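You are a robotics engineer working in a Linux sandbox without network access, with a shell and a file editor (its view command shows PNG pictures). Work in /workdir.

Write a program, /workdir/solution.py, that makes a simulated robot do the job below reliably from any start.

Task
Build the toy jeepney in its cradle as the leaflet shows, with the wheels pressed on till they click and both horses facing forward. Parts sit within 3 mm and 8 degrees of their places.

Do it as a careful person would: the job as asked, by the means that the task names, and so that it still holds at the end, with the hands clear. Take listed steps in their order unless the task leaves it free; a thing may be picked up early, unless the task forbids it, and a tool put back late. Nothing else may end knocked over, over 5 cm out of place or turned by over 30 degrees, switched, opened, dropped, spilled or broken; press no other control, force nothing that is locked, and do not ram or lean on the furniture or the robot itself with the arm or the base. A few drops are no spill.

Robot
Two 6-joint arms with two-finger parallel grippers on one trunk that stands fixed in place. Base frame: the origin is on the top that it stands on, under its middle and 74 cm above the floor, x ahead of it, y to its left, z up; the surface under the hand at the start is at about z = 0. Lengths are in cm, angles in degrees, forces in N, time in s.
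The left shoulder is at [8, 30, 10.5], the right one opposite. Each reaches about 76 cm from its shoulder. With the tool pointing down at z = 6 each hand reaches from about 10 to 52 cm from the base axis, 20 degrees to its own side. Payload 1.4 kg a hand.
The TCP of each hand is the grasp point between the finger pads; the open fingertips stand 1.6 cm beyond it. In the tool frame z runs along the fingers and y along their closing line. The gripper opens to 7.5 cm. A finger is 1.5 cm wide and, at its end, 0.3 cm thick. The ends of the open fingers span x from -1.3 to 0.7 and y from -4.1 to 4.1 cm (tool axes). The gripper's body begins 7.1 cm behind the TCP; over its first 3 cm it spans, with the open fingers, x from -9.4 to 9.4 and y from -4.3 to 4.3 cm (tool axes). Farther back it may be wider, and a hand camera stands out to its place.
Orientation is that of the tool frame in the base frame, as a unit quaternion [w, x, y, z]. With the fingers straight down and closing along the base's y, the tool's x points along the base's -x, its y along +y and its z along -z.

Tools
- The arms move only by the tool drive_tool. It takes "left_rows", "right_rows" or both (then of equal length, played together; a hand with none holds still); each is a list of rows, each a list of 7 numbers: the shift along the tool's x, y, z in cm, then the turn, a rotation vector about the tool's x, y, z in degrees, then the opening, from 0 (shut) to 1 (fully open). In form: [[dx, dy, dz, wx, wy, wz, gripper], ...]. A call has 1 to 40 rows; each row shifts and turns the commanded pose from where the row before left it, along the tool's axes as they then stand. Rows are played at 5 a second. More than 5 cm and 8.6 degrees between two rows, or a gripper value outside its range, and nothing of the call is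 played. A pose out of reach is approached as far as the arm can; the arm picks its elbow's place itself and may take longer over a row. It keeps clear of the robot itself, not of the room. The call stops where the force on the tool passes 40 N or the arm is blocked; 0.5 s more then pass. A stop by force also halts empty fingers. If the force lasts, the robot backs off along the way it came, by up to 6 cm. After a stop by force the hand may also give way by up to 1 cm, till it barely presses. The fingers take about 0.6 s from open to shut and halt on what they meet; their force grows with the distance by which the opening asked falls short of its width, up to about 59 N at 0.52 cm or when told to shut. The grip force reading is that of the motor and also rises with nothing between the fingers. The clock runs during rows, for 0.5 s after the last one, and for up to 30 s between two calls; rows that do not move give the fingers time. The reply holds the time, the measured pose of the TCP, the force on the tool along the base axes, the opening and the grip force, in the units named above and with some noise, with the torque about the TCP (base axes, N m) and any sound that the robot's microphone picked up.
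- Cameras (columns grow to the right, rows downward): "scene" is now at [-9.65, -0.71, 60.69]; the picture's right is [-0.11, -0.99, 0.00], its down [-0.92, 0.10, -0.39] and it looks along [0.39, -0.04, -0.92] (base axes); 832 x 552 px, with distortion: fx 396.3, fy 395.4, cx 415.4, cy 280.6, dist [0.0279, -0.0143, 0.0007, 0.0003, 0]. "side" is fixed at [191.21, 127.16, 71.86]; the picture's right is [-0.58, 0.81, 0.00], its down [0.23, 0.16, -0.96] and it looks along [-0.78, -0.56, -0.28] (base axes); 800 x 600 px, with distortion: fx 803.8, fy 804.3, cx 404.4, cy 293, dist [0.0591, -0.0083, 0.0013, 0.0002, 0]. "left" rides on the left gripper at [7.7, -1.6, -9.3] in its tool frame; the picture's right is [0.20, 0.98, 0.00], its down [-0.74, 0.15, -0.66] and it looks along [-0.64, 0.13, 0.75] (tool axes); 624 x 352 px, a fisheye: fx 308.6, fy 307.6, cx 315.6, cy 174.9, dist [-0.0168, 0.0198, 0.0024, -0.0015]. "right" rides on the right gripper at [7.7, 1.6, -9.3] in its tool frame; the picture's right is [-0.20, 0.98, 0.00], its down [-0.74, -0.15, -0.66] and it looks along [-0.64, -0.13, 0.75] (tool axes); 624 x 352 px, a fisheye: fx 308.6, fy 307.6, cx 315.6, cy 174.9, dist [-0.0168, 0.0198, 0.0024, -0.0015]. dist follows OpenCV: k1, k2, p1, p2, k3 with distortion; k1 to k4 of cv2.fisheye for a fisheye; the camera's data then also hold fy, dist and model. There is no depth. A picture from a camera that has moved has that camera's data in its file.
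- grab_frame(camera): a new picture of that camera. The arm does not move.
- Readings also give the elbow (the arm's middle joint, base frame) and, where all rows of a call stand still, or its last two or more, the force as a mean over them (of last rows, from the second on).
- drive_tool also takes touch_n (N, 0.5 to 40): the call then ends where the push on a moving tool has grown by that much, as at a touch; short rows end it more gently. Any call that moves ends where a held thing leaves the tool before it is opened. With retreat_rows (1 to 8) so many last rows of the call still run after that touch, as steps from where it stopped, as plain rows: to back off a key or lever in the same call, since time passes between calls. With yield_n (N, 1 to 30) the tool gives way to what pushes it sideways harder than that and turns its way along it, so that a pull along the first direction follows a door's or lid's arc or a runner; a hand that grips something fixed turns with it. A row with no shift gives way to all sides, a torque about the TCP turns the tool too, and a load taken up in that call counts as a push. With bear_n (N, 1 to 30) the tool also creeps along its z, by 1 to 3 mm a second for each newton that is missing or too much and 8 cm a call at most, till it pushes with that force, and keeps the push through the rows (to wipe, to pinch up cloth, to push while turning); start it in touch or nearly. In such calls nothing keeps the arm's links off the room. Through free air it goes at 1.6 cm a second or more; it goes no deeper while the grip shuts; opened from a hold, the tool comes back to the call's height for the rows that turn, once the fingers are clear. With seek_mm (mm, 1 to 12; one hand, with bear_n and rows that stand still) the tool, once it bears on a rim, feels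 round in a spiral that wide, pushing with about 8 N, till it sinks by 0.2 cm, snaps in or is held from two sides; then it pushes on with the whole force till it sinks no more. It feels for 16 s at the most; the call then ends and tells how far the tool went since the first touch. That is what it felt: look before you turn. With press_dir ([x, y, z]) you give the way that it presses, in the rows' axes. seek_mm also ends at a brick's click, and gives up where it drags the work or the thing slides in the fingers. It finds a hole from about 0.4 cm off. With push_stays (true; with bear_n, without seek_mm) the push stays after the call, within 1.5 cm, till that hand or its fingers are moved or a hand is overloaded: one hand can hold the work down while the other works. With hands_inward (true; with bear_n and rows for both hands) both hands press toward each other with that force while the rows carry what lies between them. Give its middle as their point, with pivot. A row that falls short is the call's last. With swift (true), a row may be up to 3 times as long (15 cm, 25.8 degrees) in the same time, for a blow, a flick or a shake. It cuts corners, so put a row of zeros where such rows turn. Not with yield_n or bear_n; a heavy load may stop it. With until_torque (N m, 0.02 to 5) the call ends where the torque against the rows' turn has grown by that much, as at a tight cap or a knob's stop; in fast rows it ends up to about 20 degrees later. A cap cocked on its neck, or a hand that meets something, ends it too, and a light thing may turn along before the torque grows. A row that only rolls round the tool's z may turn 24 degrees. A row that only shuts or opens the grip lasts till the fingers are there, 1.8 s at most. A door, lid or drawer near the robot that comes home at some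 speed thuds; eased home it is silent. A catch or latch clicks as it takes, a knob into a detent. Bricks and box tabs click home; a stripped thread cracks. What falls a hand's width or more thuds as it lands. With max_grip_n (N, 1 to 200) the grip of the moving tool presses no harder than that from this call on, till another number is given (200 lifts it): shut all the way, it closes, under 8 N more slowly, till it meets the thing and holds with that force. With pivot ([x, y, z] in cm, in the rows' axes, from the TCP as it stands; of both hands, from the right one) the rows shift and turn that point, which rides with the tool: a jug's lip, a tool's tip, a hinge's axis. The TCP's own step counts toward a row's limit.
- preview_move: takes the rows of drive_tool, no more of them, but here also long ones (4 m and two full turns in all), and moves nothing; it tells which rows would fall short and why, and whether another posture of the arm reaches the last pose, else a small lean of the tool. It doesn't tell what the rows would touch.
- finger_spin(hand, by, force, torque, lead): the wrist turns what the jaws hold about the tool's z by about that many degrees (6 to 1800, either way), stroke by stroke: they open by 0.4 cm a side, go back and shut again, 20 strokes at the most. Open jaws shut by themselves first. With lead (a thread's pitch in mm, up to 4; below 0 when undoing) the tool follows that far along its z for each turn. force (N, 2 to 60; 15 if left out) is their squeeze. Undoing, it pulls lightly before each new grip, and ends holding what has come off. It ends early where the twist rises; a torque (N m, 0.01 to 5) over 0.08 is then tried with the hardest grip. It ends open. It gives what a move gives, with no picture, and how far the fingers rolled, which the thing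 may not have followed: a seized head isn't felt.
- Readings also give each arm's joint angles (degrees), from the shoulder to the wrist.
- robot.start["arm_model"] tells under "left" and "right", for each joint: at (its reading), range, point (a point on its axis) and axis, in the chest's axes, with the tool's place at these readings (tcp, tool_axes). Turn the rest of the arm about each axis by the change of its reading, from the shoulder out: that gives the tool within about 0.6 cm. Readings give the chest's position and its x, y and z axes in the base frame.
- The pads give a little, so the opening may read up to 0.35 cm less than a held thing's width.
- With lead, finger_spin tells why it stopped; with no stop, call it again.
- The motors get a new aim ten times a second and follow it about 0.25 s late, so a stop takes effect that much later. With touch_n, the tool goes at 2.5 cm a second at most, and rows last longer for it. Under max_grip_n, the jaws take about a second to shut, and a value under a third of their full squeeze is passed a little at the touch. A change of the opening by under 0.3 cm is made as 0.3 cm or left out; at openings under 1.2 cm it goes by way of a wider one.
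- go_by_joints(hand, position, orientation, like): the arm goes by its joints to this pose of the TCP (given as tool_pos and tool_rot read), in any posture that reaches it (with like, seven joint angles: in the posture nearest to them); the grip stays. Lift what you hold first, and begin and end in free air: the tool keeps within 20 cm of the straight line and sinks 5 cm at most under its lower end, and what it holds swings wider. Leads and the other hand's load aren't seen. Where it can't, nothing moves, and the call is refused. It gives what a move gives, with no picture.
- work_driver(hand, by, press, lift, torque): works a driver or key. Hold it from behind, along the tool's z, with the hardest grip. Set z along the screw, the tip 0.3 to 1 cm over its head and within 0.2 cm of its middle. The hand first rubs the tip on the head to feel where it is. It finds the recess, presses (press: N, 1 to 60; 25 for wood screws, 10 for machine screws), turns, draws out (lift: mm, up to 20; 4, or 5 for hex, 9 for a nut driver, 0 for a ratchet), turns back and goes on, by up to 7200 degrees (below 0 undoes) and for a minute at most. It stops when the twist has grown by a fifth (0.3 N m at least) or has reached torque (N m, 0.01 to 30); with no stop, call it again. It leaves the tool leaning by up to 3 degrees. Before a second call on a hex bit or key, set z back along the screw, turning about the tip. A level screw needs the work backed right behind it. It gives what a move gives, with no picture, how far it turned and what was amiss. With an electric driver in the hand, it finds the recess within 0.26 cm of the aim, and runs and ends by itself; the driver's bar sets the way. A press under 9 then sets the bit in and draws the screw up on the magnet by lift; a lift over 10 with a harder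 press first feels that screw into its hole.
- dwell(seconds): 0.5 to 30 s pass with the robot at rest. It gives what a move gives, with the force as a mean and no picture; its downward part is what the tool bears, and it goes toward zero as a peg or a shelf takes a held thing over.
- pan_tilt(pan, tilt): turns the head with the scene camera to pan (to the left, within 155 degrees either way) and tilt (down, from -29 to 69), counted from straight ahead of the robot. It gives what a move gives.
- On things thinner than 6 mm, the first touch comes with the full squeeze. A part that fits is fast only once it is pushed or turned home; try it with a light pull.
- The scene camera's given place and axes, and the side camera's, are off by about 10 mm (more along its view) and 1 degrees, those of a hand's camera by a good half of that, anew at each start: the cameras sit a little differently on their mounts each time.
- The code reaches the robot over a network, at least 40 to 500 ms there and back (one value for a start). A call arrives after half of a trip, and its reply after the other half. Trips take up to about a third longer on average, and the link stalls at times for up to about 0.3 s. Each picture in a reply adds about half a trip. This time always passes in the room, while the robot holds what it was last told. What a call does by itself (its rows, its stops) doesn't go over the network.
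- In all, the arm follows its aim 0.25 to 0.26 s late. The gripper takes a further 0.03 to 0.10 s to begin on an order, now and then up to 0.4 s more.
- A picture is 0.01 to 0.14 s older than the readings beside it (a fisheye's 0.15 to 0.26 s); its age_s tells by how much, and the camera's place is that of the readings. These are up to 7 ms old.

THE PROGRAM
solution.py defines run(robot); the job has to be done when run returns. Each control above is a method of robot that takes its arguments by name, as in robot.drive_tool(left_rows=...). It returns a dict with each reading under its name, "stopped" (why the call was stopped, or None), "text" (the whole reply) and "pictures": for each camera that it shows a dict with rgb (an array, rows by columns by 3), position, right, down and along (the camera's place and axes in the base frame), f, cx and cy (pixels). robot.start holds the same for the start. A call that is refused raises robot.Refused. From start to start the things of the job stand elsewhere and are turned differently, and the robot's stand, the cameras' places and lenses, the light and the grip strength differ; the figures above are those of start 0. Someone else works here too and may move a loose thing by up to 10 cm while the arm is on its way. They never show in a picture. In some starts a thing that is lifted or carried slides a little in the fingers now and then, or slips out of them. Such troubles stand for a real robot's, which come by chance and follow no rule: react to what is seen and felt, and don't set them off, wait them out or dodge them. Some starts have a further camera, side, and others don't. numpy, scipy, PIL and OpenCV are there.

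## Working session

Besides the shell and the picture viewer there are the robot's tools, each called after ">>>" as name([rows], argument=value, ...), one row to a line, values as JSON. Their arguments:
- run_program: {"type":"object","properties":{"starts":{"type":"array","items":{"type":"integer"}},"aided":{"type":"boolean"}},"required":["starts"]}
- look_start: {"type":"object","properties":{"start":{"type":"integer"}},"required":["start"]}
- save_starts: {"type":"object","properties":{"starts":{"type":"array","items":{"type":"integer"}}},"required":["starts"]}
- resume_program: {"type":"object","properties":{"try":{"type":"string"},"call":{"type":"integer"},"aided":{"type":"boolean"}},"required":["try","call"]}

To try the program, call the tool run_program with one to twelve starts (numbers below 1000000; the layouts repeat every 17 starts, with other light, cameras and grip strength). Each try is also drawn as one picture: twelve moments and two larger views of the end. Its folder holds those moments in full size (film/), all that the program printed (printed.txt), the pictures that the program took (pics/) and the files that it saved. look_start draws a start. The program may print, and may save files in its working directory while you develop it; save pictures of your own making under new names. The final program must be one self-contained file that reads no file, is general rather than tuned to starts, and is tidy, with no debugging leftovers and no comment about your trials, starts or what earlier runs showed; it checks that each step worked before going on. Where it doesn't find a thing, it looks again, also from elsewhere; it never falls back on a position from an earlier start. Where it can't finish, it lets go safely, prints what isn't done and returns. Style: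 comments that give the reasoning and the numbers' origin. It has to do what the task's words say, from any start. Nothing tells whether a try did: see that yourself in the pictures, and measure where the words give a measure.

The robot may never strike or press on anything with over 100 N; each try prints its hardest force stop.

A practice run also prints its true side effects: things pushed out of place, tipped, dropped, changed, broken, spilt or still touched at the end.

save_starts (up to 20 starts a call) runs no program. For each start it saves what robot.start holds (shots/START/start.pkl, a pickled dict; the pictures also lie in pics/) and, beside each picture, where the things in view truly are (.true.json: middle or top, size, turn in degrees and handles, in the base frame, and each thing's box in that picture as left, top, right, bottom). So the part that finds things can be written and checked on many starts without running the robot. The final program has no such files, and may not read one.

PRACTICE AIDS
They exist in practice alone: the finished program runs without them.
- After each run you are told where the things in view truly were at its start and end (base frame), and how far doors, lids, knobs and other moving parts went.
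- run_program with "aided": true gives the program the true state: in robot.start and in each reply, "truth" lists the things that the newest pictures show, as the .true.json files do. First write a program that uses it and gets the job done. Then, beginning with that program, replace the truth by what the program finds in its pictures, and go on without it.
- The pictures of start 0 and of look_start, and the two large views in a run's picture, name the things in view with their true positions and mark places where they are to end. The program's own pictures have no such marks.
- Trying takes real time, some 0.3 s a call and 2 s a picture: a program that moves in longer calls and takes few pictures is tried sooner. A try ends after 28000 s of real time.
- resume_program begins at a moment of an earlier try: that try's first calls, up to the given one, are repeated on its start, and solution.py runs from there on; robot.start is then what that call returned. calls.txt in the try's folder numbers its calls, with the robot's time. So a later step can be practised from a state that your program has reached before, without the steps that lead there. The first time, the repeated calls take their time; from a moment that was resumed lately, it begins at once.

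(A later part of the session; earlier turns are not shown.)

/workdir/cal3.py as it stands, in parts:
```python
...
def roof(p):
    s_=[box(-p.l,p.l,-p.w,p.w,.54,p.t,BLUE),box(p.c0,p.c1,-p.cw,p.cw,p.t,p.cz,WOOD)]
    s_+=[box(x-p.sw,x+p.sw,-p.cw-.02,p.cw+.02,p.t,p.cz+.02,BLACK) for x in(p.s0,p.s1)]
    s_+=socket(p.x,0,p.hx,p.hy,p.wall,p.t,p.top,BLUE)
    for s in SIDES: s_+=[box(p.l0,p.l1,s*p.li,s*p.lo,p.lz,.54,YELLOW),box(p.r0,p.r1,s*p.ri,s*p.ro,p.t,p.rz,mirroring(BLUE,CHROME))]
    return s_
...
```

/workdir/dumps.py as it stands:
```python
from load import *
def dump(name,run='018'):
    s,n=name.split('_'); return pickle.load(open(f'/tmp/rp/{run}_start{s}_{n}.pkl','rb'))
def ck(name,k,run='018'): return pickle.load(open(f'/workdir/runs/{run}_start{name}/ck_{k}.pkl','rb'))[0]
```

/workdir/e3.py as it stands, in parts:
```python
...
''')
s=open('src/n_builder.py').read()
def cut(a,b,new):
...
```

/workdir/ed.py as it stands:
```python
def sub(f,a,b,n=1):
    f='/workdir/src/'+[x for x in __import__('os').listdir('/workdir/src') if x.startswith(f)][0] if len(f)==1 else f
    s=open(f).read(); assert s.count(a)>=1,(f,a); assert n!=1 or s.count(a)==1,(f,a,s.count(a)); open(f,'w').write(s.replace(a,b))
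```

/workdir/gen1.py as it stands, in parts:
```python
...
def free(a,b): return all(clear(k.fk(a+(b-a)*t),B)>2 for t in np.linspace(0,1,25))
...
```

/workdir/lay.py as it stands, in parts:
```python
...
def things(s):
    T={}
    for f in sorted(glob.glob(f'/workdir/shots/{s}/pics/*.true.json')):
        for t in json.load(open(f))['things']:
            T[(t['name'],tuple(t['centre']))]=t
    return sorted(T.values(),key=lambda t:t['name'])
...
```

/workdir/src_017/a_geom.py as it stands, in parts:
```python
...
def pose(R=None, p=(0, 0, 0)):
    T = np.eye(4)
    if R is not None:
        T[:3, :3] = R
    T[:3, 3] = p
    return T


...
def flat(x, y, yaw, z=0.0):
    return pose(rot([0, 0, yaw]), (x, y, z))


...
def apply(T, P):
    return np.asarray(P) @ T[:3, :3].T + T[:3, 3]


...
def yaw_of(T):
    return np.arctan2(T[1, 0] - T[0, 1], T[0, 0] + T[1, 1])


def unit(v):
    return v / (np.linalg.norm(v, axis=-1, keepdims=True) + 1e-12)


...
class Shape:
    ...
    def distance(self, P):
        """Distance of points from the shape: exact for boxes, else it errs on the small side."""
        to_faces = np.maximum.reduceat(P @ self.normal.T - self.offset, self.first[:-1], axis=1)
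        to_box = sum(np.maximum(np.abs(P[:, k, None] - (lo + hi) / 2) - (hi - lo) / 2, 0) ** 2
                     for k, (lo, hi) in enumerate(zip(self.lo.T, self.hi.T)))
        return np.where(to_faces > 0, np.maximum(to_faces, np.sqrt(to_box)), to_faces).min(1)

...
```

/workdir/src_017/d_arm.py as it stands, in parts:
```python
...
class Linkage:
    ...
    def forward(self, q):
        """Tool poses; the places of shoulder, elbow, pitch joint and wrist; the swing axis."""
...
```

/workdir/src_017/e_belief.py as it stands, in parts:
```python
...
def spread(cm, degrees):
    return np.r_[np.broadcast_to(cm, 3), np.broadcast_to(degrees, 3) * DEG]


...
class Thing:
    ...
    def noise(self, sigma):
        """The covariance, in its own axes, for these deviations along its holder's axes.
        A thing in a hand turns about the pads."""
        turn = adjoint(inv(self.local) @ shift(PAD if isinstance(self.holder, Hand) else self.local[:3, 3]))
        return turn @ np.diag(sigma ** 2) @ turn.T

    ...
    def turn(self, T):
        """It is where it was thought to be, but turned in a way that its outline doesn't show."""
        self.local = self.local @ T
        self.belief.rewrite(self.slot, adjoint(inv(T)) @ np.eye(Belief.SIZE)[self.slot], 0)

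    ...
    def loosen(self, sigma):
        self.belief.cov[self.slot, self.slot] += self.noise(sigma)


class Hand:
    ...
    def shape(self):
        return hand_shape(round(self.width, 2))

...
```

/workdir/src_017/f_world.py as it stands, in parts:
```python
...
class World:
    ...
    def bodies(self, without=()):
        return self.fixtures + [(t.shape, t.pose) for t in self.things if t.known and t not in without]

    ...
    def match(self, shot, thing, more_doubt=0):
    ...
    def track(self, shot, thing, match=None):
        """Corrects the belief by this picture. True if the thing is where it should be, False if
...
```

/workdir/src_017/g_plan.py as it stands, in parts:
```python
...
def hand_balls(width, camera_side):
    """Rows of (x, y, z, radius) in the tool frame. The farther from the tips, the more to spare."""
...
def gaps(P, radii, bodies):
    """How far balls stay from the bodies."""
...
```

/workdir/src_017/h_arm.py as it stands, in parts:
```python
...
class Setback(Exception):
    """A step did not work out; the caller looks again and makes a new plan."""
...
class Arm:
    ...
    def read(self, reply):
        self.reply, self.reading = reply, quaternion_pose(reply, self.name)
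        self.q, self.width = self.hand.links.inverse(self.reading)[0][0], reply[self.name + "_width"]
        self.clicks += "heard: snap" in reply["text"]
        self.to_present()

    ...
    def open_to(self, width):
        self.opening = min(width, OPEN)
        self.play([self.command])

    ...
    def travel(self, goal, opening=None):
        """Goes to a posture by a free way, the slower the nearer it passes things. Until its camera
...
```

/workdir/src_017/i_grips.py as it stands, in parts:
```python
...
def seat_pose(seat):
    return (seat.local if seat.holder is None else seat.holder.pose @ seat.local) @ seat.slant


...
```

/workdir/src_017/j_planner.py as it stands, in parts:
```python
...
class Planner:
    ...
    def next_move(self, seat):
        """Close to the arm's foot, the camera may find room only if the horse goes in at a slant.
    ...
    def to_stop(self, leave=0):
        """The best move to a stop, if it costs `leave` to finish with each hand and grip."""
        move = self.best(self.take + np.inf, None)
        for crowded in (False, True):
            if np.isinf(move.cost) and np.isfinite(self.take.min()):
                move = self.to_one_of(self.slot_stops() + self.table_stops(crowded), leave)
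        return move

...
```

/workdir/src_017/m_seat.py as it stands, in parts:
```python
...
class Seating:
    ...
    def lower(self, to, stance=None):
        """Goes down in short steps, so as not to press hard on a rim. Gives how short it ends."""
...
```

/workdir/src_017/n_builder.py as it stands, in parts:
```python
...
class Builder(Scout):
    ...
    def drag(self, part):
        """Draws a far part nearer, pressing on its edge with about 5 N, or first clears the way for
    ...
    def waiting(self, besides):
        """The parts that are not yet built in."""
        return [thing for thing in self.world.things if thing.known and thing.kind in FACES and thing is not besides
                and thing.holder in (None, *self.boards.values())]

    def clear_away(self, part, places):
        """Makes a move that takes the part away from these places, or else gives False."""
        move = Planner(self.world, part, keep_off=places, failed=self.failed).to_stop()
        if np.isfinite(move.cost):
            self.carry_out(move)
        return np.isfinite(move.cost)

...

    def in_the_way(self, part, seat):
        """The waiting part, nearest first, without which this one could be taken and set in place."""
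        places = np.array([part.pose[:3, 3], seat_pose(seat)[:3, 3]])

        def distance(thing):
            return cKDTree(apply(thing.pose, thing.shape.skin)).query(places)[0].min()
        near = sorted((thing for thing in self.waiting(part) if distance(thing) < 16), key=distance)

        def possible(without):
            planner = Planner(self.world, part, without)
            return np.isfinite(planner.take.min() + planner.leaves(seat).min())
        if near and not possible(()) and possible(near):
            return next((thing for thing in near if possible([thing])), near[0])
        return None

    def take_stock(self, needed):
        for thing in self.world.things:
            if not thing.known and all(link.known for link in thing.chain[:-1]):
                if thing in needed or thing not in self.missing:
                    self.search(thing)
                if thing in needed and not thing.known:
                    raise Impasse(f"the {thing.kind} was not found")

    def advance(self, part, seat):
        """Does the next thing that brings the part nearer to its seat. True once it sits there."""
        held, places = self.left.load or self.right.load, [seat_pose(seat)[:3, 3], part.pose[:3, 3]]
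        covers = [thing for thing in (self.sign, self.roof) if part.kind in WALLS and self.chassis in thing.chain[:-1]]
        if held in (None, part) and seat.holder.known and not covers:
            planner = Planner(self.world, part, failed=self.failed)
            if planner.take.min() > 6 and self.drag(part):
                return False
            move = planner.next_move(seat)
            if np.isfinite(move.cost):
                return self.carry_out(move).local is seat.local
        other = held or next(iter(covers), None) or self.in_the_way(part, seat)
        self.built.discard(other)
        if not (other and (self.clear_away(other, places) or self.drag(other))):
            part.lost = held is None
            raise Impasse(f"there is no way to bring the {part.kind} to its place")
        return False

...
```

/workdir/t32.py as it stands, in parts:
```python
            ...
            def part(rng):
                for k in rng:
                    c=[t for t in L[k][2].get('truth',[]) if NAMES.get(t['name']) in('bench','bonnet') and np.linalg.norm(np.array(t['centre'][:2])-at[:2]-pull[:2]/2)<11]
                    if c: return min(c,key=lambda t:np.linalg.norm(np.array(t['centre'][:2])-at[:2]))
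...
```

```bash
cd /workdir && cat src/h_arm.py; cat devrun.py
```

```text
# ----------------------------------------------------------------------------------------------
# Driving an arm.
# ----------------------------------------------------------------------------------------------
STAND_OFF = 4.5     # cm along the fingers from which a grip is begun, and to which the hand leaves


class Setback(Exception):
    """A step did not work out; the caller looks again and makes a new plan."""


class Impasse(Setback):
    """There is no plan to be made."""


class Misfit(Setback):
    """A part does not go into its seat."""


class Defeat(Exception):
    """A step has been tried often enough; the work ends."""


def between_poses(A, B, cm, degrees):
    """Poses from A (left out) to B in a straight line, in steps no greater than these."""
    step = untwist(inv(A) @ B)
    count = int(max(np.linalg.norm(step[:3]) / cm, np.linalg.norm(step[3:]) / (degrees * DEG))) + 1
    return [A @ twist(step * (k + 1) / count) for k in range(count)]


class Arm:
    """Rows move the commanded pose, which is not read back: it is reckoned here."""
    GIVE = np.array([0.2, 0.2, 0.2, 3.0, 3.0, 3.0]) * DEG / 100     # how the joints yield, per N cm

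    def __init__(self, robot, world, hand):
        self.robot, self.world, self.hand, self.name = robot, world, hand, hand.name
        self.clicks = 0
        self.read(robot.start)
        self.command, self.in_the_open, self.opening, self.held_width = self.reading, self.reading, OPEN, 0

    def read(self, reply):
        self.reply, self.reading = reply, quaternion_pose(reply, self.name)
        self.q, self.width = self.hand.links.inverse(self.reading)[0][0], reply[self.name + "_width"]
        self.clicks += "heard: snap" in reply["text"]
        self.to_present()

    def to_present(self):
        self.hand.stand_at(self.q, self.width)

    @property
    def load(self):
        return next((thing for thing in self.world.things if thing.known and thing.holder is self.hand), None)

    @property
    def force(self):
        return np.array(self.reply[self.name + "_ft_force"])

    @property
    def lead(self):
        """The step from the reading to the command; it makes up for the joints' sag and friction."""
        return untwist(inv(self.reading) @ self.command)

    def in_free_air(self):
        """Here the lead is small. If it seems great, a stop has put the reckoning off."""
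        if np.linalg.norm(self.lead / spread(1.5, 3)) > 1:
            self.command = self.reading

    def play(self, poses):
        """One row for each pose (of the readings), and a row at rest. True if it was cut short."""
        path = [self.command]
        for T in [*poses, None]:
            path += between_poses(path[-1], path[-1] if T is None else T, 4.95, 8.5)
        steps = [untwist(inv(A) @ B) for A, B in zip(path, path[1:])]
        rows = [[*map(float, np.r_[step[:3], step[3:] / DEG]), float(self.opening / OPEN)] for step in steps]
        for k in range(0, len(rows), 40):
            try:
                self.read(self.robot.drive_tool(**{self.name + "_rows": rows[k:k + 40]}))
            except self.robot.Refused as refusal:
                raise Setback(f"a move was refused ({refusal})") from refusal
            stopped = self.reply["stopped"] or "out of reach" in self.reply["text"]
            self.command = self.reading if stopped else path[min(k + 40, len(rows))]
            trace("play", self, rows[k:k + 40], {})
            if self.load and self.width < self.held_width / 2:
                self.load.fall()
                raise Setback("a part slipped out of the fingers")
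            if stopped:
                return True
        return False

    def open_to(self, width):
        self.opening = min(width, OPEN)
        self.play([self.command])

    def command_for(self, T, lead):
        q, room = self.hand.posture(T)
        if room < -2 * DEG:
            raise Setback("out of reach")
        return self.hand.links.forward(q)[0][0] @ twist(lead)

    def line_to(self, T, pace, start=None):
        """Commands that lead straight to a true pose at `pace` cm a row, keeping the present lead."""
        return between_poses(self.command if start is None else start, self.command_for(T, self.lead), pace, 4 * pace)

    def glide(self, T, pace=1.0):
        return self.play(self.line_to(T, pace))

    def stood_off(self, T):
        """The pose drawn back along the fingers, as far as the joints allow."""
        poses = [T @ shift(0, 0, -share * STAND_OFF) for share in (1, 0.75, 0.5)]
        return next((X for X in poses if self.hand.posture(X)[1] > 0.5 * DEG), poses[-1])

    def let_go(self, width):
        """Opens and draws back. A row that only opens lasts till the fingers are open."""
        self.opening = min(width, OPEN)
        self.play([self.command, *self.line_to(self.stood_off(self.hand.pose), 0.8)])

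    def miss(self, T):
        """How far (cm) the fingers are from a true pose; a turn counts at 5 cm of lever."""
        step = untwist(inv(self.hand.pose) @ T)
        return np.linalg.norm(step[:3]) + 5 * np.linalg.norm(step[3:])

    def settle(self, T, within=0.08):
        """Friction leaves the arm a few millimetres short; a second or third go makes that up. If it
        stays much shorter, it has met something, and goes back to where its last travel ended."""
        for _ in range(3):
            before = self.miss(T)
            if before > within and (self.glide(T) or self.miss(T) > max(0.8, 0.6 * before)):
                self.play(between_poses(self.command, self.in_the_open, 1, 4))
                raise Setback("something is in the way")

    def leading(self, command, force, step=np.zeros(6)):
        """The command, changed so that the pads push harder by `force` (N, base axes) and the tool
        makes a small `step`. The wrist yields by some 10 degrees under 25 N: it has to lead by that."""
        links, force = self.hand.links, self.reading[:3, :3].T @ force
        by_joint = links.jacobian(self.q)
        lead = np.linalg.solve(by_joint, step) + self.GIVE * (by_joint.T @ np.r_[force, np.cross(PAD, force)])
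        return links.forward(links.inverse(command)[0][0] + lead)[0][0]

    def lean(self, newtons, way, unloaded):
        """Pushes with this force along `way`, and brings the tool back to the line and the attitude
        of the reading `unloaded`. One call gets most of the way there."""
        gone = (apply(self.reading, PAD) - apply(unloaded, PAD)) @ way
        more = (newtons + way @ self.force) * way
        goal = self.leading(self.command, more, untwist(inv(self.reading) @ shift(gone * way) @ unloaded))
        return self.play(between_poses(self.command, goal, 0.7, 2.5))

    def relax(self):
        """Takes the command's lead back, so that the tool no longer pushes."""
        self.play(between_poses(self.command, self.reading, 1.6, 5))

    def travel(self, goal, opening=None):
        """Goes to a posture by a free way, the slower the nearer it passes things. Until its camera
        has seen the work, an arm may be 1.5 cm off; so the way is to be wider than that if it can."""
        space = Space(self.world, self.hand, max(self.width, opening or 0))
        found = space.route(self.q, goal, 2.5) or space.route(self.q, goal, 1.2) or space.route(self.q, goal, 0.4)
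        if found is None:
            raise Setback("no free way")
        q, clear = found
        T = self.hand.links.forward(q)[0]
        lengths = np.linalg.norm(np.diff(T[:, :3, 3], axis=0), axis=1)
        angles = Rotation.from_matrix(T[:-1, :3, :3].transpose(0, 2, 1) @ T[1:, :3, :3]).magnitude()
        swings = np.abs(np.diff(q, axis=0)).max(1)      # a nearly straight elbow turns fast for a short way
        pace = np.clip(0.3 + 0.2 * np.minimum(clear[:-1], clear[1:]), 0.3, 1)
        rows = np.r_[0, np.cumsum(np.max([lengths / 4.6, angles / (7.8 * DEG), swings / (9 * DEG)], axis=0) / pace + 1e-6)]
        count = int(rows[-1]) + 1
        marks = rows[-1] / count * np.r_[1:count, count - 0.35, count]      # it eases out, so as to be still for a picture
        self.opening = self.opening if opening is None else min(opening, OPEN)
        if self.play(self.hand.links.forward(np.stack([np.interp(marks, rows, joint) for joint in q.T], 1))[0]):
            raise Setback("the arm was stopped")
        self.in_free_air()
        self.in_the_open = self.command

    def shoot(self):
        self.in_free_air()
        reply = self.robot.grab_frame(camera=self.name)
        self.clicks += "heard: snap" in reply["text"]
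        return Shot(self.hand, self.q, self.width, View(reply["pictures"][self.name], self.hand.tints))
"""Development harness: logging, overlays, checkpoints."""
import load,pickle,time,os,traceback
from load import *
class Rec:
    def __init__(s,robot): s.r=robot; s.start=robot.start; s.Refused=robot.Refused; s.n=0; s.t0=time.time(); s.limit=1e18; s.truth={}; s.clock=0; s.f=open('rec.pkl','wb'); s.note(robot.start); pickle.dump(('start',None,robot.start),s.f)
    def note(s,r):
        s.clock=r.get('clock',s.clock)
        if 'truth' in r: s.truth=r['truth']
    def __getattr__(s,k):
        if k.startswith('__'): raise AttributeError(k)
        def call(**a):
            if time.time()>s.limit or os.path.exists('/workdir/STOP'): raise TimeUp
            r=getattr(s.r,k)(**a); s.n+=1; s.note(r); pickle.dump((k,a,r),s.f); s.f.flush(); return r
        return call
LOG=None; R=None
def log(*a): print(*a,file=LOG,flush=True)
def f(v,n=2): return ' '.join(f'{x:.{n}f}' for x in np.ravel(v))
def fT(T): d=untwist(T); return f(d[:3])+' | '+f(d[3:]/DEG,1)
TRK=[]; AT={}; STOP_IF_LOST=False
def vs_truth(B,things):
    """believed minus true middle, in the chassis frame"""
    ch=[t for t in R.truth if 'chassis' in t['name']]
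    if ch: R.ch=ch[0]
    if not things or 'ch' not in R.__dict__: return ''
    C=flat(*R.ch['centre'][:2],R.ch['yaw']*DEG); th=things[0]; c=[t for t in R.truth if NAMES.get(t['name'])==th.kind]
    if not c or not th.known: return ''
    p=apply(inv(B.chassis.pose)@th.pose,th.shape.centre)-(B.chassis.shape.centre[0],0,0); t=min(c,key=lambda t:np.linalg.norm(apply(inv(C),t['centre'])-p))
    return '|| true '+f(apply(inv(C),t['centre']),1)+f" yaw {t['yaw']-R.ch['yaw']:.0f} err "+f(p-apply(inv(C),t['centre']))+('' if R.ch['centre'][2]==3.8 else f" CHASSIS z {R.ch['centre'][2]}")
def hook(what,*a):
    t=f'{R.n:4d} {R.clock:6.1f} {(time.time()-R.t0)/60:5.1f}m'
    if what=='play':
        arm,rows,o=a; r=arm.reply; n=arm.name; extra=[l for l in r['text'].split('\n') if not l.startswith(('left','right','clock','chest','head','truth'))]
        log(t,n[0],f'rows {len(rows)}',{k:v for k,v in o.items() if k!='press_dir'} or '','lag',fT(inv(arm.reading)@arm.command),'F',f(r[n+'_ft_force'],0),'w',arm.width,r['stopped'] or '',' '.join(extra)[:300])
    elif what=='track':
        W,shot,th,m,found=a
        if m.length: TRK.append(f"{getattr(th,'kind','hand')}{'' if found else '!'} {m.score:.2f}/{m.surprise:.1f}/{m.length:.0f}")
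    elif what=='look':
        B,shot,things,found=a; log(t,'  look',', '.join(TRK),vs_truth(B,things)); TRK.clear()
        pickle.dump((shot.view.image.clip(0,255).astype(np.uint8),shot.hand.lens,[(sh.solids,T) for sh,T in B.world.scene(shot.hand)]),open(f'o{R.n:04d}.pkl','wb'))
    elif what=='fit':
        W,shot,th,m,place=a; log(t,'  fit',th.kind,f(m.lying[:2,3],0),f'{yaw_of(m.lying)/DEG:.0f} {m.score:.2f}/{m.evidence:.1f}')
    elif what=='move':
        B,m=a; TRK.clear(); log(t,'MOVE',m.part.kind,m.hand.name,f'cost {m.cost:.1f}','grip',fT(m.grip),'skew',f(rotvec(m.skew[:3,:3])/DEG,0),'to',getattr(m.seat and m.seat.holder,'kind','table'))
    elif what=='gripped':
        B,arm,m=a; log(t,'  gripped',arm.width,'of',m.width,'off',fT(inv(m.part.pose@m.grip@m.skew)@arm.hand.pose))
    elif what in('seated','hover','peck'):
        B,arm,seat=a; log(t,'  '+what,fT(inv(seat_pose(seat))@arm.load.pose),*(['aim',f(B.aside@seat_pose(seat)[:3,:3])] if what=='peck' else []),'in hand',fT(arm.load.local))
    elif what=='step':
        B,k=a; save(B,k)
        if k in AT: AT[k](B)
    elif what=='left':
        B,part,seat=a; log(t,'  LEFT',part.kind,fT(inv(seat_pose(seat))@part.pose))
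    elif what=='SETBACK' and 'was not found' in a[0] and STOP_IF_LOST: log(t,'   SETBACK',a[0]); raise TimeUp
    else: log(t,'  ',what,*[x if isinstance(x,(str,int)) else f(x) for x in a if isinstance(x,(str,int,float,np.ndarray))])
def begin(robot):
    global LOG,R
    LOG=open('log.txt','w'); R=Rec(robot); TR['hook']=hook; return R
def save(B,name):
    for a in B.arms.values(): a.robot=None; a.reply={k:v for k,v in a.reply.items() if k not in('pictures','truth')}
    pickle.dump((B,R.n),open(f'ck_{name}.pkl','wb')); log('CHECKPOINT',name,'call',R.n)
    for a in B.arms.values(): a.robot=R
def restore(path):
    B,R.n=pickle.load(open(path,'rb'))
    for a in B.arms.values(): a.robot=R
    return B
class TimeUp(BaseException): pass
def main(robot,order=None,minutes=1e9):
    R=begin(robot); R.limit=time.time()+60*minutes
    try:
        if order is None: load.run(R)
        else: B=Builder(R); B.survey(); steps=B.steps()
        for k in order or ():
            if callable(k): k(B); continue
            part,seat=steps[k]; save(B,k)
            try: B.mount(part)
            except Exception as e:
                log(traceback.format_exc()); print(k,part.kind,repr(e))
                if not isinstance(e,(Setback,Defeat)) or any(a.load for a in B.arms.values()): break
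    except TimeUp: print('time up')
    except Exception: log(traceback.format_exc()); print(traceback.format_exc())
    log('END real',time.time()-R.t0,'cpu',time.process_time())
_route=Space.route
def _dbg(S,a,b,*x):
    r=_route(S,a,b,*x)
    if r is None:
        log('NOWAY',S.hand.name,a/DEG,b/DEG,'clear',S.clearance(np.array([a,b])),'room',S.hand.links.room(np.array([a,b]))/DEG,'\n exits',S.clearance(np.array(S.exits(a))),S.clearance(np.array(S.exits(b))),S.hand.pose_at(a)[:3,3],S.hand.pose_at(b)[:3,3])
        c,rad=arm_balls(S.hand,np.array([a,b]),S.width,S.load)
        for sh,T in S.bodies:
            g=[gaps(x,rad,[(sh,T)]) for x in c]
            if min(map(min,g))<1: log('   near',[k for k,v in SHAPES.items() if v is sh],[f'{x.min():.2f} ball {x.argmin()}/{len(x)}' for x in g])
    return r
Space.route=_dbg
```

```bash
cd /workdir && python - <<'E'
from ed import sub
# A: way round
sub('k','''        for thing in distance:
            if thing.holder is None and thing not in (self.leaflet, self.chassis) and distance[thing] < 35:''','''        for thing in things[:1]:
            if thing in (self.bonnet, self.roof) and thing in found and self.faces_the_other_way(shot, thing):
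                found[thing] = world.track(shot, thing)
        for thing in distance:
            if thing.holder is None and thing not in (self.leaflet, self.chassis) and distance[thing] < 35:''')
sub('k','''    def look(self, arm, *things):''','''    def faces_the_other_way(self, shot, thing):
        """From afar, the two ends of the bonnet or the roof look alike. A close picture tells them
        apart, by 0.08 or more of the score; the belief is then set right."""
        if isinstance(thing.holder, Hand) or thing.tumbled or any(other.holder is thing for other in self.world.things):
            return False
        believed = self.world.match(shot, thing)
        thing.turn(HALF_TURN)
        turned = self.world.match(shot, thing, thing.noise(NUDGED[0]))
        if turned.score > max(0.45, believed.score + 0.06) and turned.amount > believed.amount + 50:
            thing.loosen(NUDGED[0])
            return True
        thing.turn(HALF_TURN)
        return False

    def look(self, arm, *things):''')
sub('k','''IN_SLOT = spread((0.08, 0.08, 0.02), (1, 1, 2))
''','''IN_SLOT = spread((0.08, 0.08, 0.02), (1, 1, 2))
HALF_TURN = flat(0, 0, np.pi)
''')
# H
sub('k','''            with contextlib.suppress(Setback):
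                arm.travel(np.r_[arm.q[0], FOLDED, arm.q[5]])''','''            with contextlib.suppress(Setback):
                arm.open_to(1.2)        # nothing is known yet, and open fingers sweep wider
                arm.travel(np.r_[arm.q[0], FOLDED, arm.q[5]])''')
# B
sub('n','''            seating.lower(-0.8)     # till it meets the table, whose height is known less well than a seat's
            if arm.force @ UP > 9:      # or else the opened fingers would spring down
''','''            # It goes on till it meets the table, whose height is known less well than a seat's.
            if not any(seating.lower(-0.8) < 0.5 or arm.force @ UP > 9 for _ in range(2)):
                raise Setback(f"the {part.kind} does not come down to the table")
            if arm.force @ UP > 9:      # or else the opened fingers would spring down
''')
sub('g','''    """Twice the room between the hand and its own upper arm, which is known better than other gaps.
    The camera touches that arm 3.7 cm from its axis; the robot halts the gripper 4.9 cm from it."""
    T, joints, _ = hand.links.forward(q)
    balls = hand_balls(round(width, 1), np.sign(hand.camera.local[1, 3]))
    P = balls[:, :3] @ T[:, :3, :3].transpose(0, 2, 1) + (T[:, :3, 3] - joints[:, 0])[:, None]
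    axis = unit(joints[:, 1] - joints[:, 0])[:, None]
    away = np.linalg.norm(P - axis * np.clip((P * axis).sum(2, keepdims=True), 0, UPPER_ARM), axis=2)
    return 2 * (away - balls[:, 3] - np.r_[np.full(len(balls) - 6, 5.3), [4.0] * 6]).min(1)
''','''    """Twice the room between the hand and its own arm, which is known better than other gaps. The
    camera (the last six balls) touches the upper arm 3.7 cm from its axis. The robot halts the gripper
    4.9 cm from that axis, and the camera up to 4.7 cm from the plate across the arm's foot."""
    T, joints, _ = hand.links.forward(q)
    balls = hand_balls(round(width, 1), np.sign(hand.camera.local[1, 3]))
    P = balls[:, :3] @ T[:, :3, :3].transpose(0, 2, 1) + T[:, None, :3, 3]
    to_foot = np.linalg.norm(np.maximum(np.abs(P[:, -6:] - hand.links.foot - 2 * UP) - (0, 7, 2), 0), axis=2)
    P, axis = P - joints[:, None, 0], unit(joints[:, 1] - joints[:, 0])[:, None]
    to_arm = np.linalg.norm(P - axis * np.clip((P * axis).sum(2, keepdims=True), 0, UPPER_ARM), axis=2)
    return 2 * np.c_[to_arm - balls[:, 3] - np.r_[np.full(len(balls) - 6, 5.3), [4.0] * 6], to_foot - balls[-6:, 3] - 5.3].min(1)
''')
# C
sub('m','''        if self.lower(-0.05, np.eye(4)) > np.clip(''','''        # Bonnet and roof lie loose, so what stands on them is not pressed down.
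        bottom = 0.08 if self.seat.holder.kind in ("bonnet", "roof") else -0.05
        if self.lower(bottom, np.eye(4)) > np.clip(''')
# D
sub('j','''world, bodies, kind = self.world, self.world.bodies([self.part]), self.part.kind''','''world, bodies, kind = self.world, self.world.bodies(self.without), self.part.kind''')
E
for d in runs/01[3-8]_*; do if [ -f $d/log.txt ]; then n=$(grep -c "slipped out" $d/log.txt); [ $n -gt 0 ] && echo $d $n $(grep -B12 "slipped out" $d/log.txt | grep -o "MOVE [a-z]*" | tr '\n' ' '); fi; done; ls runs/*/log.txt | wc -l; sed -n 1,128p src/i_grips.py
```

```text
runs/014_start71 1
runs/018_start137 1
66


# ----------------------------------------------------------------------------------------------
# Grips. A grip is the tool's pose in a part's frame. Grips that differ only by a turn under
# which the part looks the same form a family: any member may take it and any other set it down.
# ----------------------------------------------------------------------------------------------
def off_centre(spot, axis, offsets, cost):
    """Spots to either side, for a part that lies flat: the tips then stay above the table. They
    stand 0.7 cm beyond the spot, and 1 cm at a slant."""
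    return [(np.add(spot, side * by * np.eye(3)[axis]), cost + by) for side in SIDES for by in offsets]


# Per kind: closing axis, width there, and pairs of (where the pads go, extra cost).
FACES = {
    "wheel": [(0, 4.36, [((0, 0.15, 0), 0), *off_centre((0, 0, 0), 1, [0.5], 0.5)])],
    "bench": [(1, 1.5, [((0, 0, 1.8), 0), ((-2.2, 0, 1.8), 0.5), ((-4.2, 0, 1.8), 1.5), ((-3.5, 0, 0.9), 2)])],
    "bonnet": [(1, 5.46, [((0, 0, 2.2), 0), ((-2, 0, 2.3), 0.7), ((2, 0, 2.3), 0.7)]),
               (0, 2.44, [((-1.79, side * 1.6, 4.1), 8) for side in SIDES])],       # by a horse's socket
    "roof": [(1, 3.86, [((1.3, 0, 2.15), 0), ((-1.2, 0, 2.15), 0.3)])],
    "panel": [(1, 0.66, [((x, 0, 5.0), (x / 5) ** 2) for x in (0, -3.6, 3.6, -6.6, 6.6)])],
    "windscreen": [(0, 0.66, [((0, y, 5.0), abs(y) / 4) for y in (0, -2.3, 2.3)]), (1, 6.06, [((0, 0, 4.6), 0.8)])],
    "sign": [(0, 0.66, [((0, 0, 1.7), 0)]), (1, 5.12, [((0, 0, 1.7), 0.8)])],
    "horse": [(1, 0.58, [((-0.05, 0, 1.95), 0), ((-0.9, 0, 2.6), 1.0), ((0.7, 0, 2.2), 1.2)])],
}
# More of them for a part that has tumbled.
EDGES = {
    "wheel": [(0, 4.36, off_centre((0, 0, 0), 1, [0.8], 1.5))],
    "bench": [(2, 2.12, off_centre((-3.5, 0, 1.06), 1, [0.35], 2) + off_centre((0, 0, 1.06), 1, [0.35], 1.5))],
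    "bonnet": [(1, 5.46, [(spot, 1) for spot in ((0, 0, -0.1), (3.2, 0, 0.3), (-3.2, 0, 0.3), (3.3, 0, 1.0))])],
    "panel": [(2, 6.17, off_centre((-4.5, 0, 3.08), 1, [0.55, 0.8], 2.5) + off_centre((4.5, 0, 3.08), 1, [0.55, 0.8], 2.5))],
    "windscreen": [(1, 6.06, off_centre((0, 0, 3.2), 0, [0.55, 0.8], 2.5))],
    "sign": [(1, 5.12, off_centre((0, 0, 1.7), 0, [0.55, 0.8], 2.5))],
    "horse": [(0, 2.47, off_centre((0.18, 0, 1.7), 1, [0.55, 0.8], 4))],
}
SPARE_TO_TAKE, SPARE_TO_LEAVE = 1.2, 0.7    # cm that the fingers open beyond the part's width
LIFT = 1.5 * UP     # frees a part from any slot or peg, with 0.7 cm to spare

# A place for a part: its pose in a holder's frame (None: the table), the shift that frees it,
# and the turn with which the part is held there before it is let go of.
Seat = collections.namedtuple("Seat", "holder local way_out slant", defaults=[np.eye(4)])


def seat_pose(seat):
    return (seat.local if seat.holder is None else seat.holder.pose @ seat.local) @ seat.slant


def way_out_of(seat):
    return seat.way_out if seat.holder is None else seat.holder.pose[:3, :3] @ seat.way_out


def same_looking_turns(kind):
    if kind == "wheel":
        return np.array([pose(rot([0, a, 0])) for a in np.arange(0, 360, 15) * DEG])
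    return np.array([np.eye(4)] + [flat(0, 0, np.pi)] * (kind in ("bench", "sign")))


@functools.lru_cache(maxsize=None)
def grips_on(kind, tumbled):
    """Rows of (pose, width, extra cost), for every tilt at which the hand keeps clear of the part."""
    rows = []
    for (axis, width, spots), sign in itertools.product(FACES[kind] + EDGES.get(kind, []) * tumbled, SIDES):
        closing, fingers = sign * np.eye(3)[axis], np.eye(3)[axis - 1]
        balls = hand_balls(round(min(width + 0.6, OPEN), 1), 0)
        for (spot, cost), tilt in itertools.product(spots, np.arange(0, 360, 10) * DEG):
            T = pose(np.c_[np.cross(closing, fingers), closing, fingers] @ rot([0, tilt, 0]), spot) @ shift(-PAD)
            if (SHAPES[kind].distance(apply(T, balls[:, :3])) > balls[:, 3] - 0.05).all():
                rows.append((T, width, cost))
    return rows


class Grips:
    """All grips on a part, family after family; if it is in a hand, that grip comes first."""

    def __init__(self, part):
        rows = [(inv(part.local), part.holder.width, 0)] if isinstance(part.holder, Hand) else []
        poses, widths, costs = map(np.array, zip(*rows, *grips_on(part.kind, part.tumbled)))
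        turns = same_looking_turns(part.kind)
        self.size, self.pose = len(turns), (turns @ poses[:, None]).reshape(-1, 4, 4)
        self.width, self.cost = np.repeat(widths, self.size), np.repeat(costs, self.size)

    def keep_clear_of(self, riders):
        """Makes those grips dear at which the hand would touch what stands on the part."""
        for rider, k in itertools.product(riders, range(len(self.pose))):
            balls = hand_balls(round(min(self.width[k] + SPARE_TO_TAKE, OPEN), 1), 0)
            self.cost[k] += 20 * (gaps(apply(self.pose[k], balls[:, :3]), balls[:, 3], [(rider.shape, rider.local)]).min() < 0.3)

    def best_in_family(self, costs):
        """For each grip (last axis), the least cost among the members of its family."""
        return np.repeat(costs.reshape(*costs.shape[:-1], -1, self.size).min(-1), self.size, axis=-1)


def skewed(X, lean, turn, below):
    """For tool poses X, the step that leans the closing line and turns it about the upright, about
    points that lie `below` the pads."""
    up, steps = X[:, 2, :3], np.tile(np.eye(4), (len(X), 1, 1))
    leaned, pivot = Rotation.from_rotvec(lean * DEG * np.cross(up, (0, 1, 0))), PAD - below[:, None] * up
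    turned = Rotation.from_rotvec(turn * DEG * up) * leaned
    steps[:, :3, :3], steps[:, :3, 3] = turned.as_matrix(), pivot - turned.apply(pivot)
    return steps


def straddles(shape, T, opening):
    """Whether the open fingers can come to the pose T, in a part's frame, without touching it."""
    balls = hand_balls(round(opening, 1), 0)
    balls = np.vstack([balls[balls[:, 2] > -5] - (0, 0, back, 0) for back in (0, 1.5)])
    return (shape.distance(apply(T, balls[:, :3])) - balls[:, 3]).min() > 0.2


def pose_costs(space, X, widths, openings, way_out, slack=0):
    """The cost (inf: impossible) of working at tool poses X: the hand has to come and go along its
    fingers at that opening, and to make the shift `way_out` at that width. Upright and roomy is cheap.
    With `slack` at 1, the margins that the joints' limits and the hand's balls have are given up."""
    cost, jaws = np.full(len(X), np.inf), np.broadcast_to(np.c_[widths, np.minimum(openings, OPEN)], (len(X), 2))
    hand, possible = space.hand, X[:, 2, 2] < -0.3
    for shut, wide in np.unique(jaws[possible], axis=0):
        i = np.flatnonzero(possible & (jaws == (shut, wide)).all(1))
        clear, room = np.full(len(X), FAR), np.full(len(X), np.inf)
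        for back, out, space.width in ((0, 0, wide), (STAND_OFF / 2, 0, wide), (0, 1, shut), (0, 0, shut), (STAND_OFF, 0, wide)):
            q, to_limits = hand.postures(shift(out * way_out) @ X[i] @ shift(0, 0, -back))
            room[i] = np.minimum(room[i], to_limits)
            if back < STAND_OFF:        # at a pinch, half the stand-off will do
                i, q = (array[to_limits > (1 - 1.5 * slack) * DEG] for array in (i, q))
            if len(i):
                clear[i] = np.minimum(clear[i], space.clearance(q))
            i = i[clear[i] > -0.15 * slack]
        cost[i] = 2 * (np.arccos(np.clip(-X[i, 2, 2], -1, 1)) ** 2 + ramp(room[i], 12 * DEG, 0) ** 2 +
                       ramp(clear[i], 0.6, 0) ** 2)
    return cost
```

```bash
cd /workdir && python - <<'E'
from ed import sub
s=open('src/n_builder.py').read()
a=s.index('    def in_the_way(self'); b=s.index('    def take_stock')
s=s[:a]+'''    def in_the_way(self, part, seat, places):
        """The waiting part without which there would be a move for this one, the nearest first.
        Where that move would end is added to the `places` that are to be kept free."""
        def distance(thing):
            return cKDTree(apply(thing.pose, thing.shape.skin)).query(places)[0].min()
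        near = sorted((thing for thing in self.waiting(part) if thing.holder is None or distance(thing) < 16), key=distance)

        def plan(without):
            return Planner(self.world, part, without).next_move(seat)
        if near and np.isfinite(plan(near).cost):
            for without in [[thing] for thing in near] + [near]:
                move = plan(without)
                if np.isfinite(move.cost):
                    places.append(seat_pose(move.seat)[:3, 3])
                    return min(without, key=distance)
        return None

'''+s[b:]
open('src/n_builder.py','w').write(s)
sub('n','''self.in_the_way(part, seat)
''','''self.in_the_way(part, seat, places)
''')
sub('n','''        if not (other and (self.clear_away(other, places) or self.drag(other))):''','''        if not (other and (self.clear_away(other, places) or self.drag(other) or self.clear_away(other, [other.pose[:3, 3]]))):''')
E
cat > t107.py <<'E'
from dumps import *
B=ck('136',10); W=B.world
for t in W.things:
    if t.known and t.holder is None: print(t.kind,t.pose[:2,3].round(1),round(yaw_of(t.pose)/DEG))
seat=B.seats[B.roof]; places=[seat_pose(seat)[:3,3],B.roof.pose[:3,3]]; t=time.time()
o=B.in_the_way(B.roof,seat,places); print(o and o.kind,np.round(places,1),time.time()-t)
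m=Planner(W,o,keep_off=places).to_stop(); print(m.cost,m.hand.name,m.seat.holder and m.seat.holder.kind,seat_pose(m.seat)[:3,3])
o.put(m.seat.holder,m.seat.local,IN_SLOT); m=Planner(W,B.roof).next_move(seat); print(m.cost,m.hand.name,seat_pose(m.seat)[:3,3])
E
export OMP_NUM_THREADS=1 OPENBLAS_NUM_THREADS=1; python t107.py; cat fake.py | head -150
```

```text
chassis [28.9 -0.7] -43
left board [36.3 18.4] -48
right board [ 14.5 -16.3] -40
leaflet [ 44.1 -24. ] -42
roof [ -9.1 -26.1] -148
sign [12.  11.9] 95
sign [[ 31.3  -3.   10.4]
 [ -9.1 -26.1  -0. ]
 [  6.   10.    0. ]] 2.543520927429199
5.000253790754964 left None [18. 18.  0.]
6.332615501451323 right [6.03 9.99 0.  ]
# rendering fake robot, for logic bugs only
from devrun import *
import devrun
RGB={TABLE:(182,200,184),BLACK:(30,30,32),CHROME:(170,172,176),WOOD:(200,160,105),RED:(190,40,40),YELLOW:(225,190,50),BLUE:(45,75,170),GREEN:(40,130,70),ANY:(120,120,120),FINGER:(40,40,42),PAPER:(225,215,195),LIGHT:(200,200,200),CREAM:(225,190,50),DECAL:(215,110,45),GLINT:(170,172,176),BARE:(182,200,184)}
RGB=np.array([RGB[k] for k in range(16)],float)
BACK={v:k for k,v in NAMES.items()}
FORCE=os.environ.get('FORCE','').split()
class Sim:
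    class Refused(Exception): pass
    def __init__(s,k,seed=0,slip=0,move=0):
        s.start=pickle.load(open(f'/workdir/shots/{k}/start.pkl','rb')); s.W=W=true_world(k); s.rng=g=np.random.default_rng(seed+100*k); s.slip,s.move=slip,move
        s.cmd={h:quaternion_pose(s.start,h) for h in W.hands}; s.read=dict(s.cmd); s.t=0; s.events=[]; s.F={h:np.zeros(3) for h in W.hands}; s.snapped=set(); s.heard=''
        for h,H in W.hands.items():
            H.errors[:18]=g.normal(size=18)*np.sqrt(np.diag(W.belief.cov)[H.slot][:18])*.7; H.q=H.links.inverse(s.cmd[h])[0][0]; H.width=7.5
            H.camera.local=H.camera.local@twist(g.normal(size=6)*spread(.3,.4))
        x,y=np.meshgrid(np.arange(624.),np.arange(352.)); s.px=np.stack([x,y],-1).reshape(-1,2); s.rays={h:H.lens.rays(s.px) for h,H in W.hands.items()}
        by=lambda k:[t for t in W.things if t.kind==k]; C=by('chassis')[0]; s.C=C; s.seats=[]
        for sd in SIDES:
            s.seats+=[('wheel',C,flat(x,sd*5.05,(1-sd)*np.pi/2,3),np.array([0,sd,0])) for x in AXLES_X]+[('bench',C,shift(5.7,sd*1.95,DECK),UP),('panel',C,shift(4.2,sd*3.54,DECK),UP),('horse',by('bonnet')[0],shift(-1.79,sd*1.6,3.31),UP)]
            b=by('left board' if sd>0 else 'right board')[0]; s.seats+=[(k,b,T,UP) for k,T,_ in board_slots(sd)]+[('horse',b,T@flat(0,0,np.pi/2*(k!='panel')),UP) for k,T,_ in board_slots(sd) if k in('windscreen','sign','panel')]
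        s.seats+=[('windscreen',C,shift(-4.41,0,DECK),UP),('bonnet',C,shift(-8.76,0,DECK),UP),('roof',C,shift(3.3,0,10.41),UP),('sign',by('roof')[0],shift(-7.08,0,1.16),UP)]
    def ev(s,*a): m=' '.join(map(str,a)); s.events.append(f'{s.t:.0f}:'+m); log('   SIM',m)
    def held(s,H): return next((t for t in s.W.things if t.holder is H),None)
    def near_seat(s,p,P):
        for k,h,L,way in s.seats:
            if k!=p.kind: continue
            S=h.pose@L; w=h.pose[:3,:3]@way; d=(P-S)[:3,3]; gap=d@w; lat=np.linalg.norm(d-gap*w)
            if k=='panel' and lat<1: lat=abs(d@S[:3,1]); gap-=7.4*abs(P[2,0])*(abs(P[2,0])<.2)
            if lat<.8 and -1.5<gap<(1.05 if way[2]==0 else .8): return h,L,w,gap,lat
    def drop(s,p,why):
        P=p.pose; m=apply(P,p.shape.centre); p.holder=None; g=s.rng
        for r in range(200):
            RS=[(0,0,0)]+TUMBLED.get(p.kind,[]); turn=RS[g.integers(len(RS)) if why!='forced' else int(FORCE[1])]; T=flat(*(m[:2]+g.normal(size=2)*(1+r/10)),g.uniform(0,7))@resting(p.kind,turn); sk=apply(T,p.shape.skin)
            if gaps(sk,np.zeros(len(sk)),s.W.bodies([p])).min()>.2: break
        p.local=T; s.ev(why,p.kind,turn)
    def row(s,h,r):
        H=s.W.hands[h]; s.cmd[h]=T=s.cmd[h]@twist(np.r_[r[:3],np.array(r[3:6])*DEG]); p=s.held(H); s.F[h]=np.zeros(3)
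        if np.abs(r[:6]).max()>1e-4: s.lag=twist(s.rng.normal(size=6)*spread(.03,.1))
        T=T@s.lag; (q,),(room,)=H.links.inverse(T)
        if room<-.1 and s.t>getattr(s,'lim',-9)+8: s.lim=s.t; s.ev('LIMIT',f'{room:.2f}')
        if p:
            if getattr(p,'touch',None):
                T0,w,axle,fl=p.touch; push=-(apply(T,PAD)-apply(T0,PAD))@w
                if push>0:
                    s.F[h]=w*push*(4 if axle else 25)
                    if axle and fl==.1 and push*4>14 and p not in s.snapped: s.snapped.add(p); s.heard='heard: snap'; T0=shift(-.1*w)@T0; p.touch=(T0,w,axle,0)
                    T=T0; (q,),_=H.links.inverse(T)
                else: p.touch=None
            ns=None if getattr(p,'touch',None) else s.near_seat(p,H.pose_at(q)@p.local)
            if ns:
                hh,L,w,gap,lat=ns; axle=abs(w[2])<.5; floor=(1.0 if axle else .75) if lat>(.25 if axle else .2) and not getattr(p,'inside',0) else (.1 if axle and p not in s.snapped else 0)
                p.inside=floor<.5
                if gap<floor:
                    push=(floor-gap); T=shift(push*w)@T; s.F[h]=w*push*(4 if axle else 25); (q,),_=H.links.inverse(T); p.touch=(T,w,axle,floor)
            elif not getattr(p,'touch',None): p.inside=0
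        elif H.width<.3:
            tips=np.array([(x,y,1.6) for x in(-.68,.54) for y in(-.29,.29)]); X=H.pose_at(q)
            for t in s.W.things:
                if t.kind in FACES and t.holder is None:
                    tp=apply(X,tips); tp=tp[tp[:,2].argmin()]; d=t.shape.cast(apply(inv(t.pose),tp+10*UP),-t.pose[2:3,:3])[0][0]
                    if getattr(t,'under',None) is not None and tp[2]<t.under[2]: t.local=shift((tp-t.under)*(1,1,0))@t.local; t.under[:2]=tp[:2]
                    elif d<10: t.under=tp+(10-d)*UP
                    else: t.under=None
                    if t.under is not None: T=shift((t.under[2]-tp[2])*UP)@T; (q,),_=H.links.inverse(T)
        H.q=q; s.read[h]=T; want=r[6]*7.5
        if p and getattr(p,'board',None):
            b,L=p.board; X=p.pose@inv(L)
            if p.pose[2,3]>1.2: p.board=None
            elif np.linalg.norm((X-b.local)[:2,3])>.3: b.local=flat(*X[:2,3],yaw_of(X))
        if p:
            if want>H.width+.1:
                P=p.pose; ns=s.near_seat(p,P)
                if ns and (ns[4]<.3 or p in s.snapped):
                    hh,L=ns[:2]; E=inv(hh.pose@L)@P; p.holder=hh; p.local=L if p.kind=='wheel' and E[1,1]>0 else L@flat(0,0,np.pi*(E[0,0]<0 if p.kind!='wheel' else 1))
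                elif apply(P,p.shape.a)[:,2].min()<.4:
                    k=np.abs(P[2,:3]).argmax(); n=P[:3,k]*np.sign(P[2,k]); Rm=rot(np.cross(n,UP))@P[:3,:3]; p.holder=None; p.local=pose(Rm,(*P[:2,3],-(p.shape.a@Rm[2]).min()))
                else: s.drop(p,'LET FALL')
                H.width=want
            elif FORCE and p.kind==FORCE[0] and p.pose[2,3]>5 and not getattr(s,'forced',0): s.forced=1; s.drop(p,'forced'); H.width=0
            elif s.slip and s.rng.random()<s.slip and not getattr(p,'inside',0): s.drop(p,'slip'); H.width=0
        else:
            if want<H.width-.3:
                X=H.pose
                for t in s.W.things:
                    if t.kind in FACES and t.holder not in s.W.hands.values():
                        L=inv(t.pose)@X; d=[min(t.shape.cast(apply(L,PAD+o+(0,sd*H.width/2,0)),-sd*L[None,:3,1])[0][0] for o in np.array([(0,0,0),(.4,0,.4),(-.4,0,.4),(0,0,-.8),(-1,0,-.8)])) for sd in SIDES]
                        if max(d)<H.width and H.width-sum(d)>want:
                            want=H.width-sum(d); Lc=shift(0,(d[1]-d[0])/2,0)@inv(L)
                            if t.kind!='wheel':
                                k=np.abs(Lc[1,:3]).argmax(); n=Lc[:3,k]*np.sign(Lc[1,k]); a=np.cross(n,[0,1,0]); a=unit(a)*np.arcsin(np.linalg.norm(a)); Lc=shift(PAD)@pose(rot(a))@shift(-PAD)@Lc; want=min((f[1] for f in FACES[t.kind]+EDGES.get(t.kind,[])),key=lambda w:abs(w-want))
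                            t.board=(t.holder,t.local) if t.kind=='windscreen' and t.holder is not None and t.holder.kind.endswith('board') else None
                            t.holder=H; t.local=Lc; t.inside=1; t.touch=None; break
            H.width=want
        p=s.held(H); c,rad=arm_balls(H,q[None],H.width); near=[t for t in s.W.things if t is not p]
        if np.abs(r[:6]).max()>1e-3:
            if p: c=np.concatenate([c,apply(p.pose,p.shape.skin)[None]],1); rad=np.r_[rad,np.full(len(p.shape.skin),-.25)]
            for t in near:
                g=gaps(c[0],rad,[(t.shape,t.pose)]).min()
                if g<-.2 and s.t>getattr(t,'hit',-9)+8: t.hit=s.t; s.ev('HIT',t.kind,f'{g:.1f}')
        if s.move and s.rng.random()<s.move:
            c=[t for t in s.W.things if t.holder is None and t.kind in FACES and np.linalg.norm(t.pose[:3,3]-H.pose[:3,3])>20]
            if c:
                t=c[s.rng.integers(len(c))]; T=shift(*s.rng.uniform(-7,7,2),0)@t.local@flat(0,0,s.rng.normal()*.3*(t.local[2,2]>.9)); sk=apply(T,t.shape.skin)
                if gaps(sk,np.zeros(len(sk)),s.W.bodies([t])).min()>1 and np.linalg.norm(T[:3,3]-H.links.foot)<55: t.local=T; s.ev('moved',t.kind)
    lag=np.eye(4)
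    def truth(s): return [dict(name=BACK.get(t.kind,'parts board'),centre=[*(apply(t.pose,t.shape.centre) if t.kind!='chassis' else [*t.pose[:2,3],3.8])],yaw=yaw_of(t.pose)/DEG) for t in s.W.things]
    def drive_tool(s,**a):
        s.heard=''
        for h in s.cmd:
            for r in a.get(h+'_rows',[]):
                assert np.linalg.norm(r[:3])<=5 and np.linalg.norm(r[3:6])<=8.6; s.row(h,r); s.t+=.2
        s.t+=.7; o={'stopped':None,'clock':s.t,'text':s.heard}
        for h,T in s.read.items(): o.update({h+'_tool_pos':T[:3,3],h+'_tool_rot':np.roll(Rotation.from_matrix(T[:3,:3]).as_quat(),1),h+'_width':round(s.W.hands[h].width,2),h+'_ft_force':s.F[h]})
        return o
    def grab_frame(s,camera):
        H=s.W.hands[camera]; rays=s.rays[camera]; sc=s.W.scene(H); out=[]; Rm=H.camera.pose[:3,:3]
        for part in np.array_split(rays,8):
            d,who,col,n=cast(sc,part); sh=np.where(who<0,1,.68+.32*np.abs(n@Rm.T@unit(np.array([.35,.2,.9])))); out.append(RGB[col]*sh[:,None])
        im=cv2.GaussianBlur(np.vstack(out).reshape(352,624,3),(0,0),.8)+s.rng.normal(size=(352,624,3))*2; s.t+=.5
        return {'text':'taken','truth':s.truth(),'pictures':{camera:dict(s.start['pictures'][camera],rgb=im.clip(0,255).astype(np.uint8))}}
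    def report(s):
        bad=[k for k,h,L,w in s.seats if not h.kind.endswith('board') and not any(t.holder is h and t.kind==k and np.abs(t.local-L)[:3,3].max()<.1 and (k in LOOK_ALIKE_TURNED and k!='panel' and k!='windscreen' or np.abs(t.local-L).max()<.1) for t in s.W.things)]
        return 'OK' if not bad else 'MISSING '+','.join(bad)
if __name__=='__main__':
    o=dict(a.split('=') for a in sys.argv[1:] if '=' in a)
    for k in [int(a) for a in sys.argv[1:] if '=' not in a]:
        d=f'/tmp/fk/{k}'; os.system(f'rm -rf {d}; mkdir -p {d}'); os.chdir(d); S=Sim(k%17,k//17,float(o.get('slip',0)),float(o.get('move',0))); t0=time.time()
        try: main(S,eval(o.get('steps','None')))
        except Exception: traceback.print_exc()
        import resource
        print(k,S.report(),f'{time.time()-t0:.0f}s robot {S.t:.0f}s rss {resource.getrusage(0).ru_maxrss//1024}MB',' | '.join(S.events)[:600],flush=True)
```

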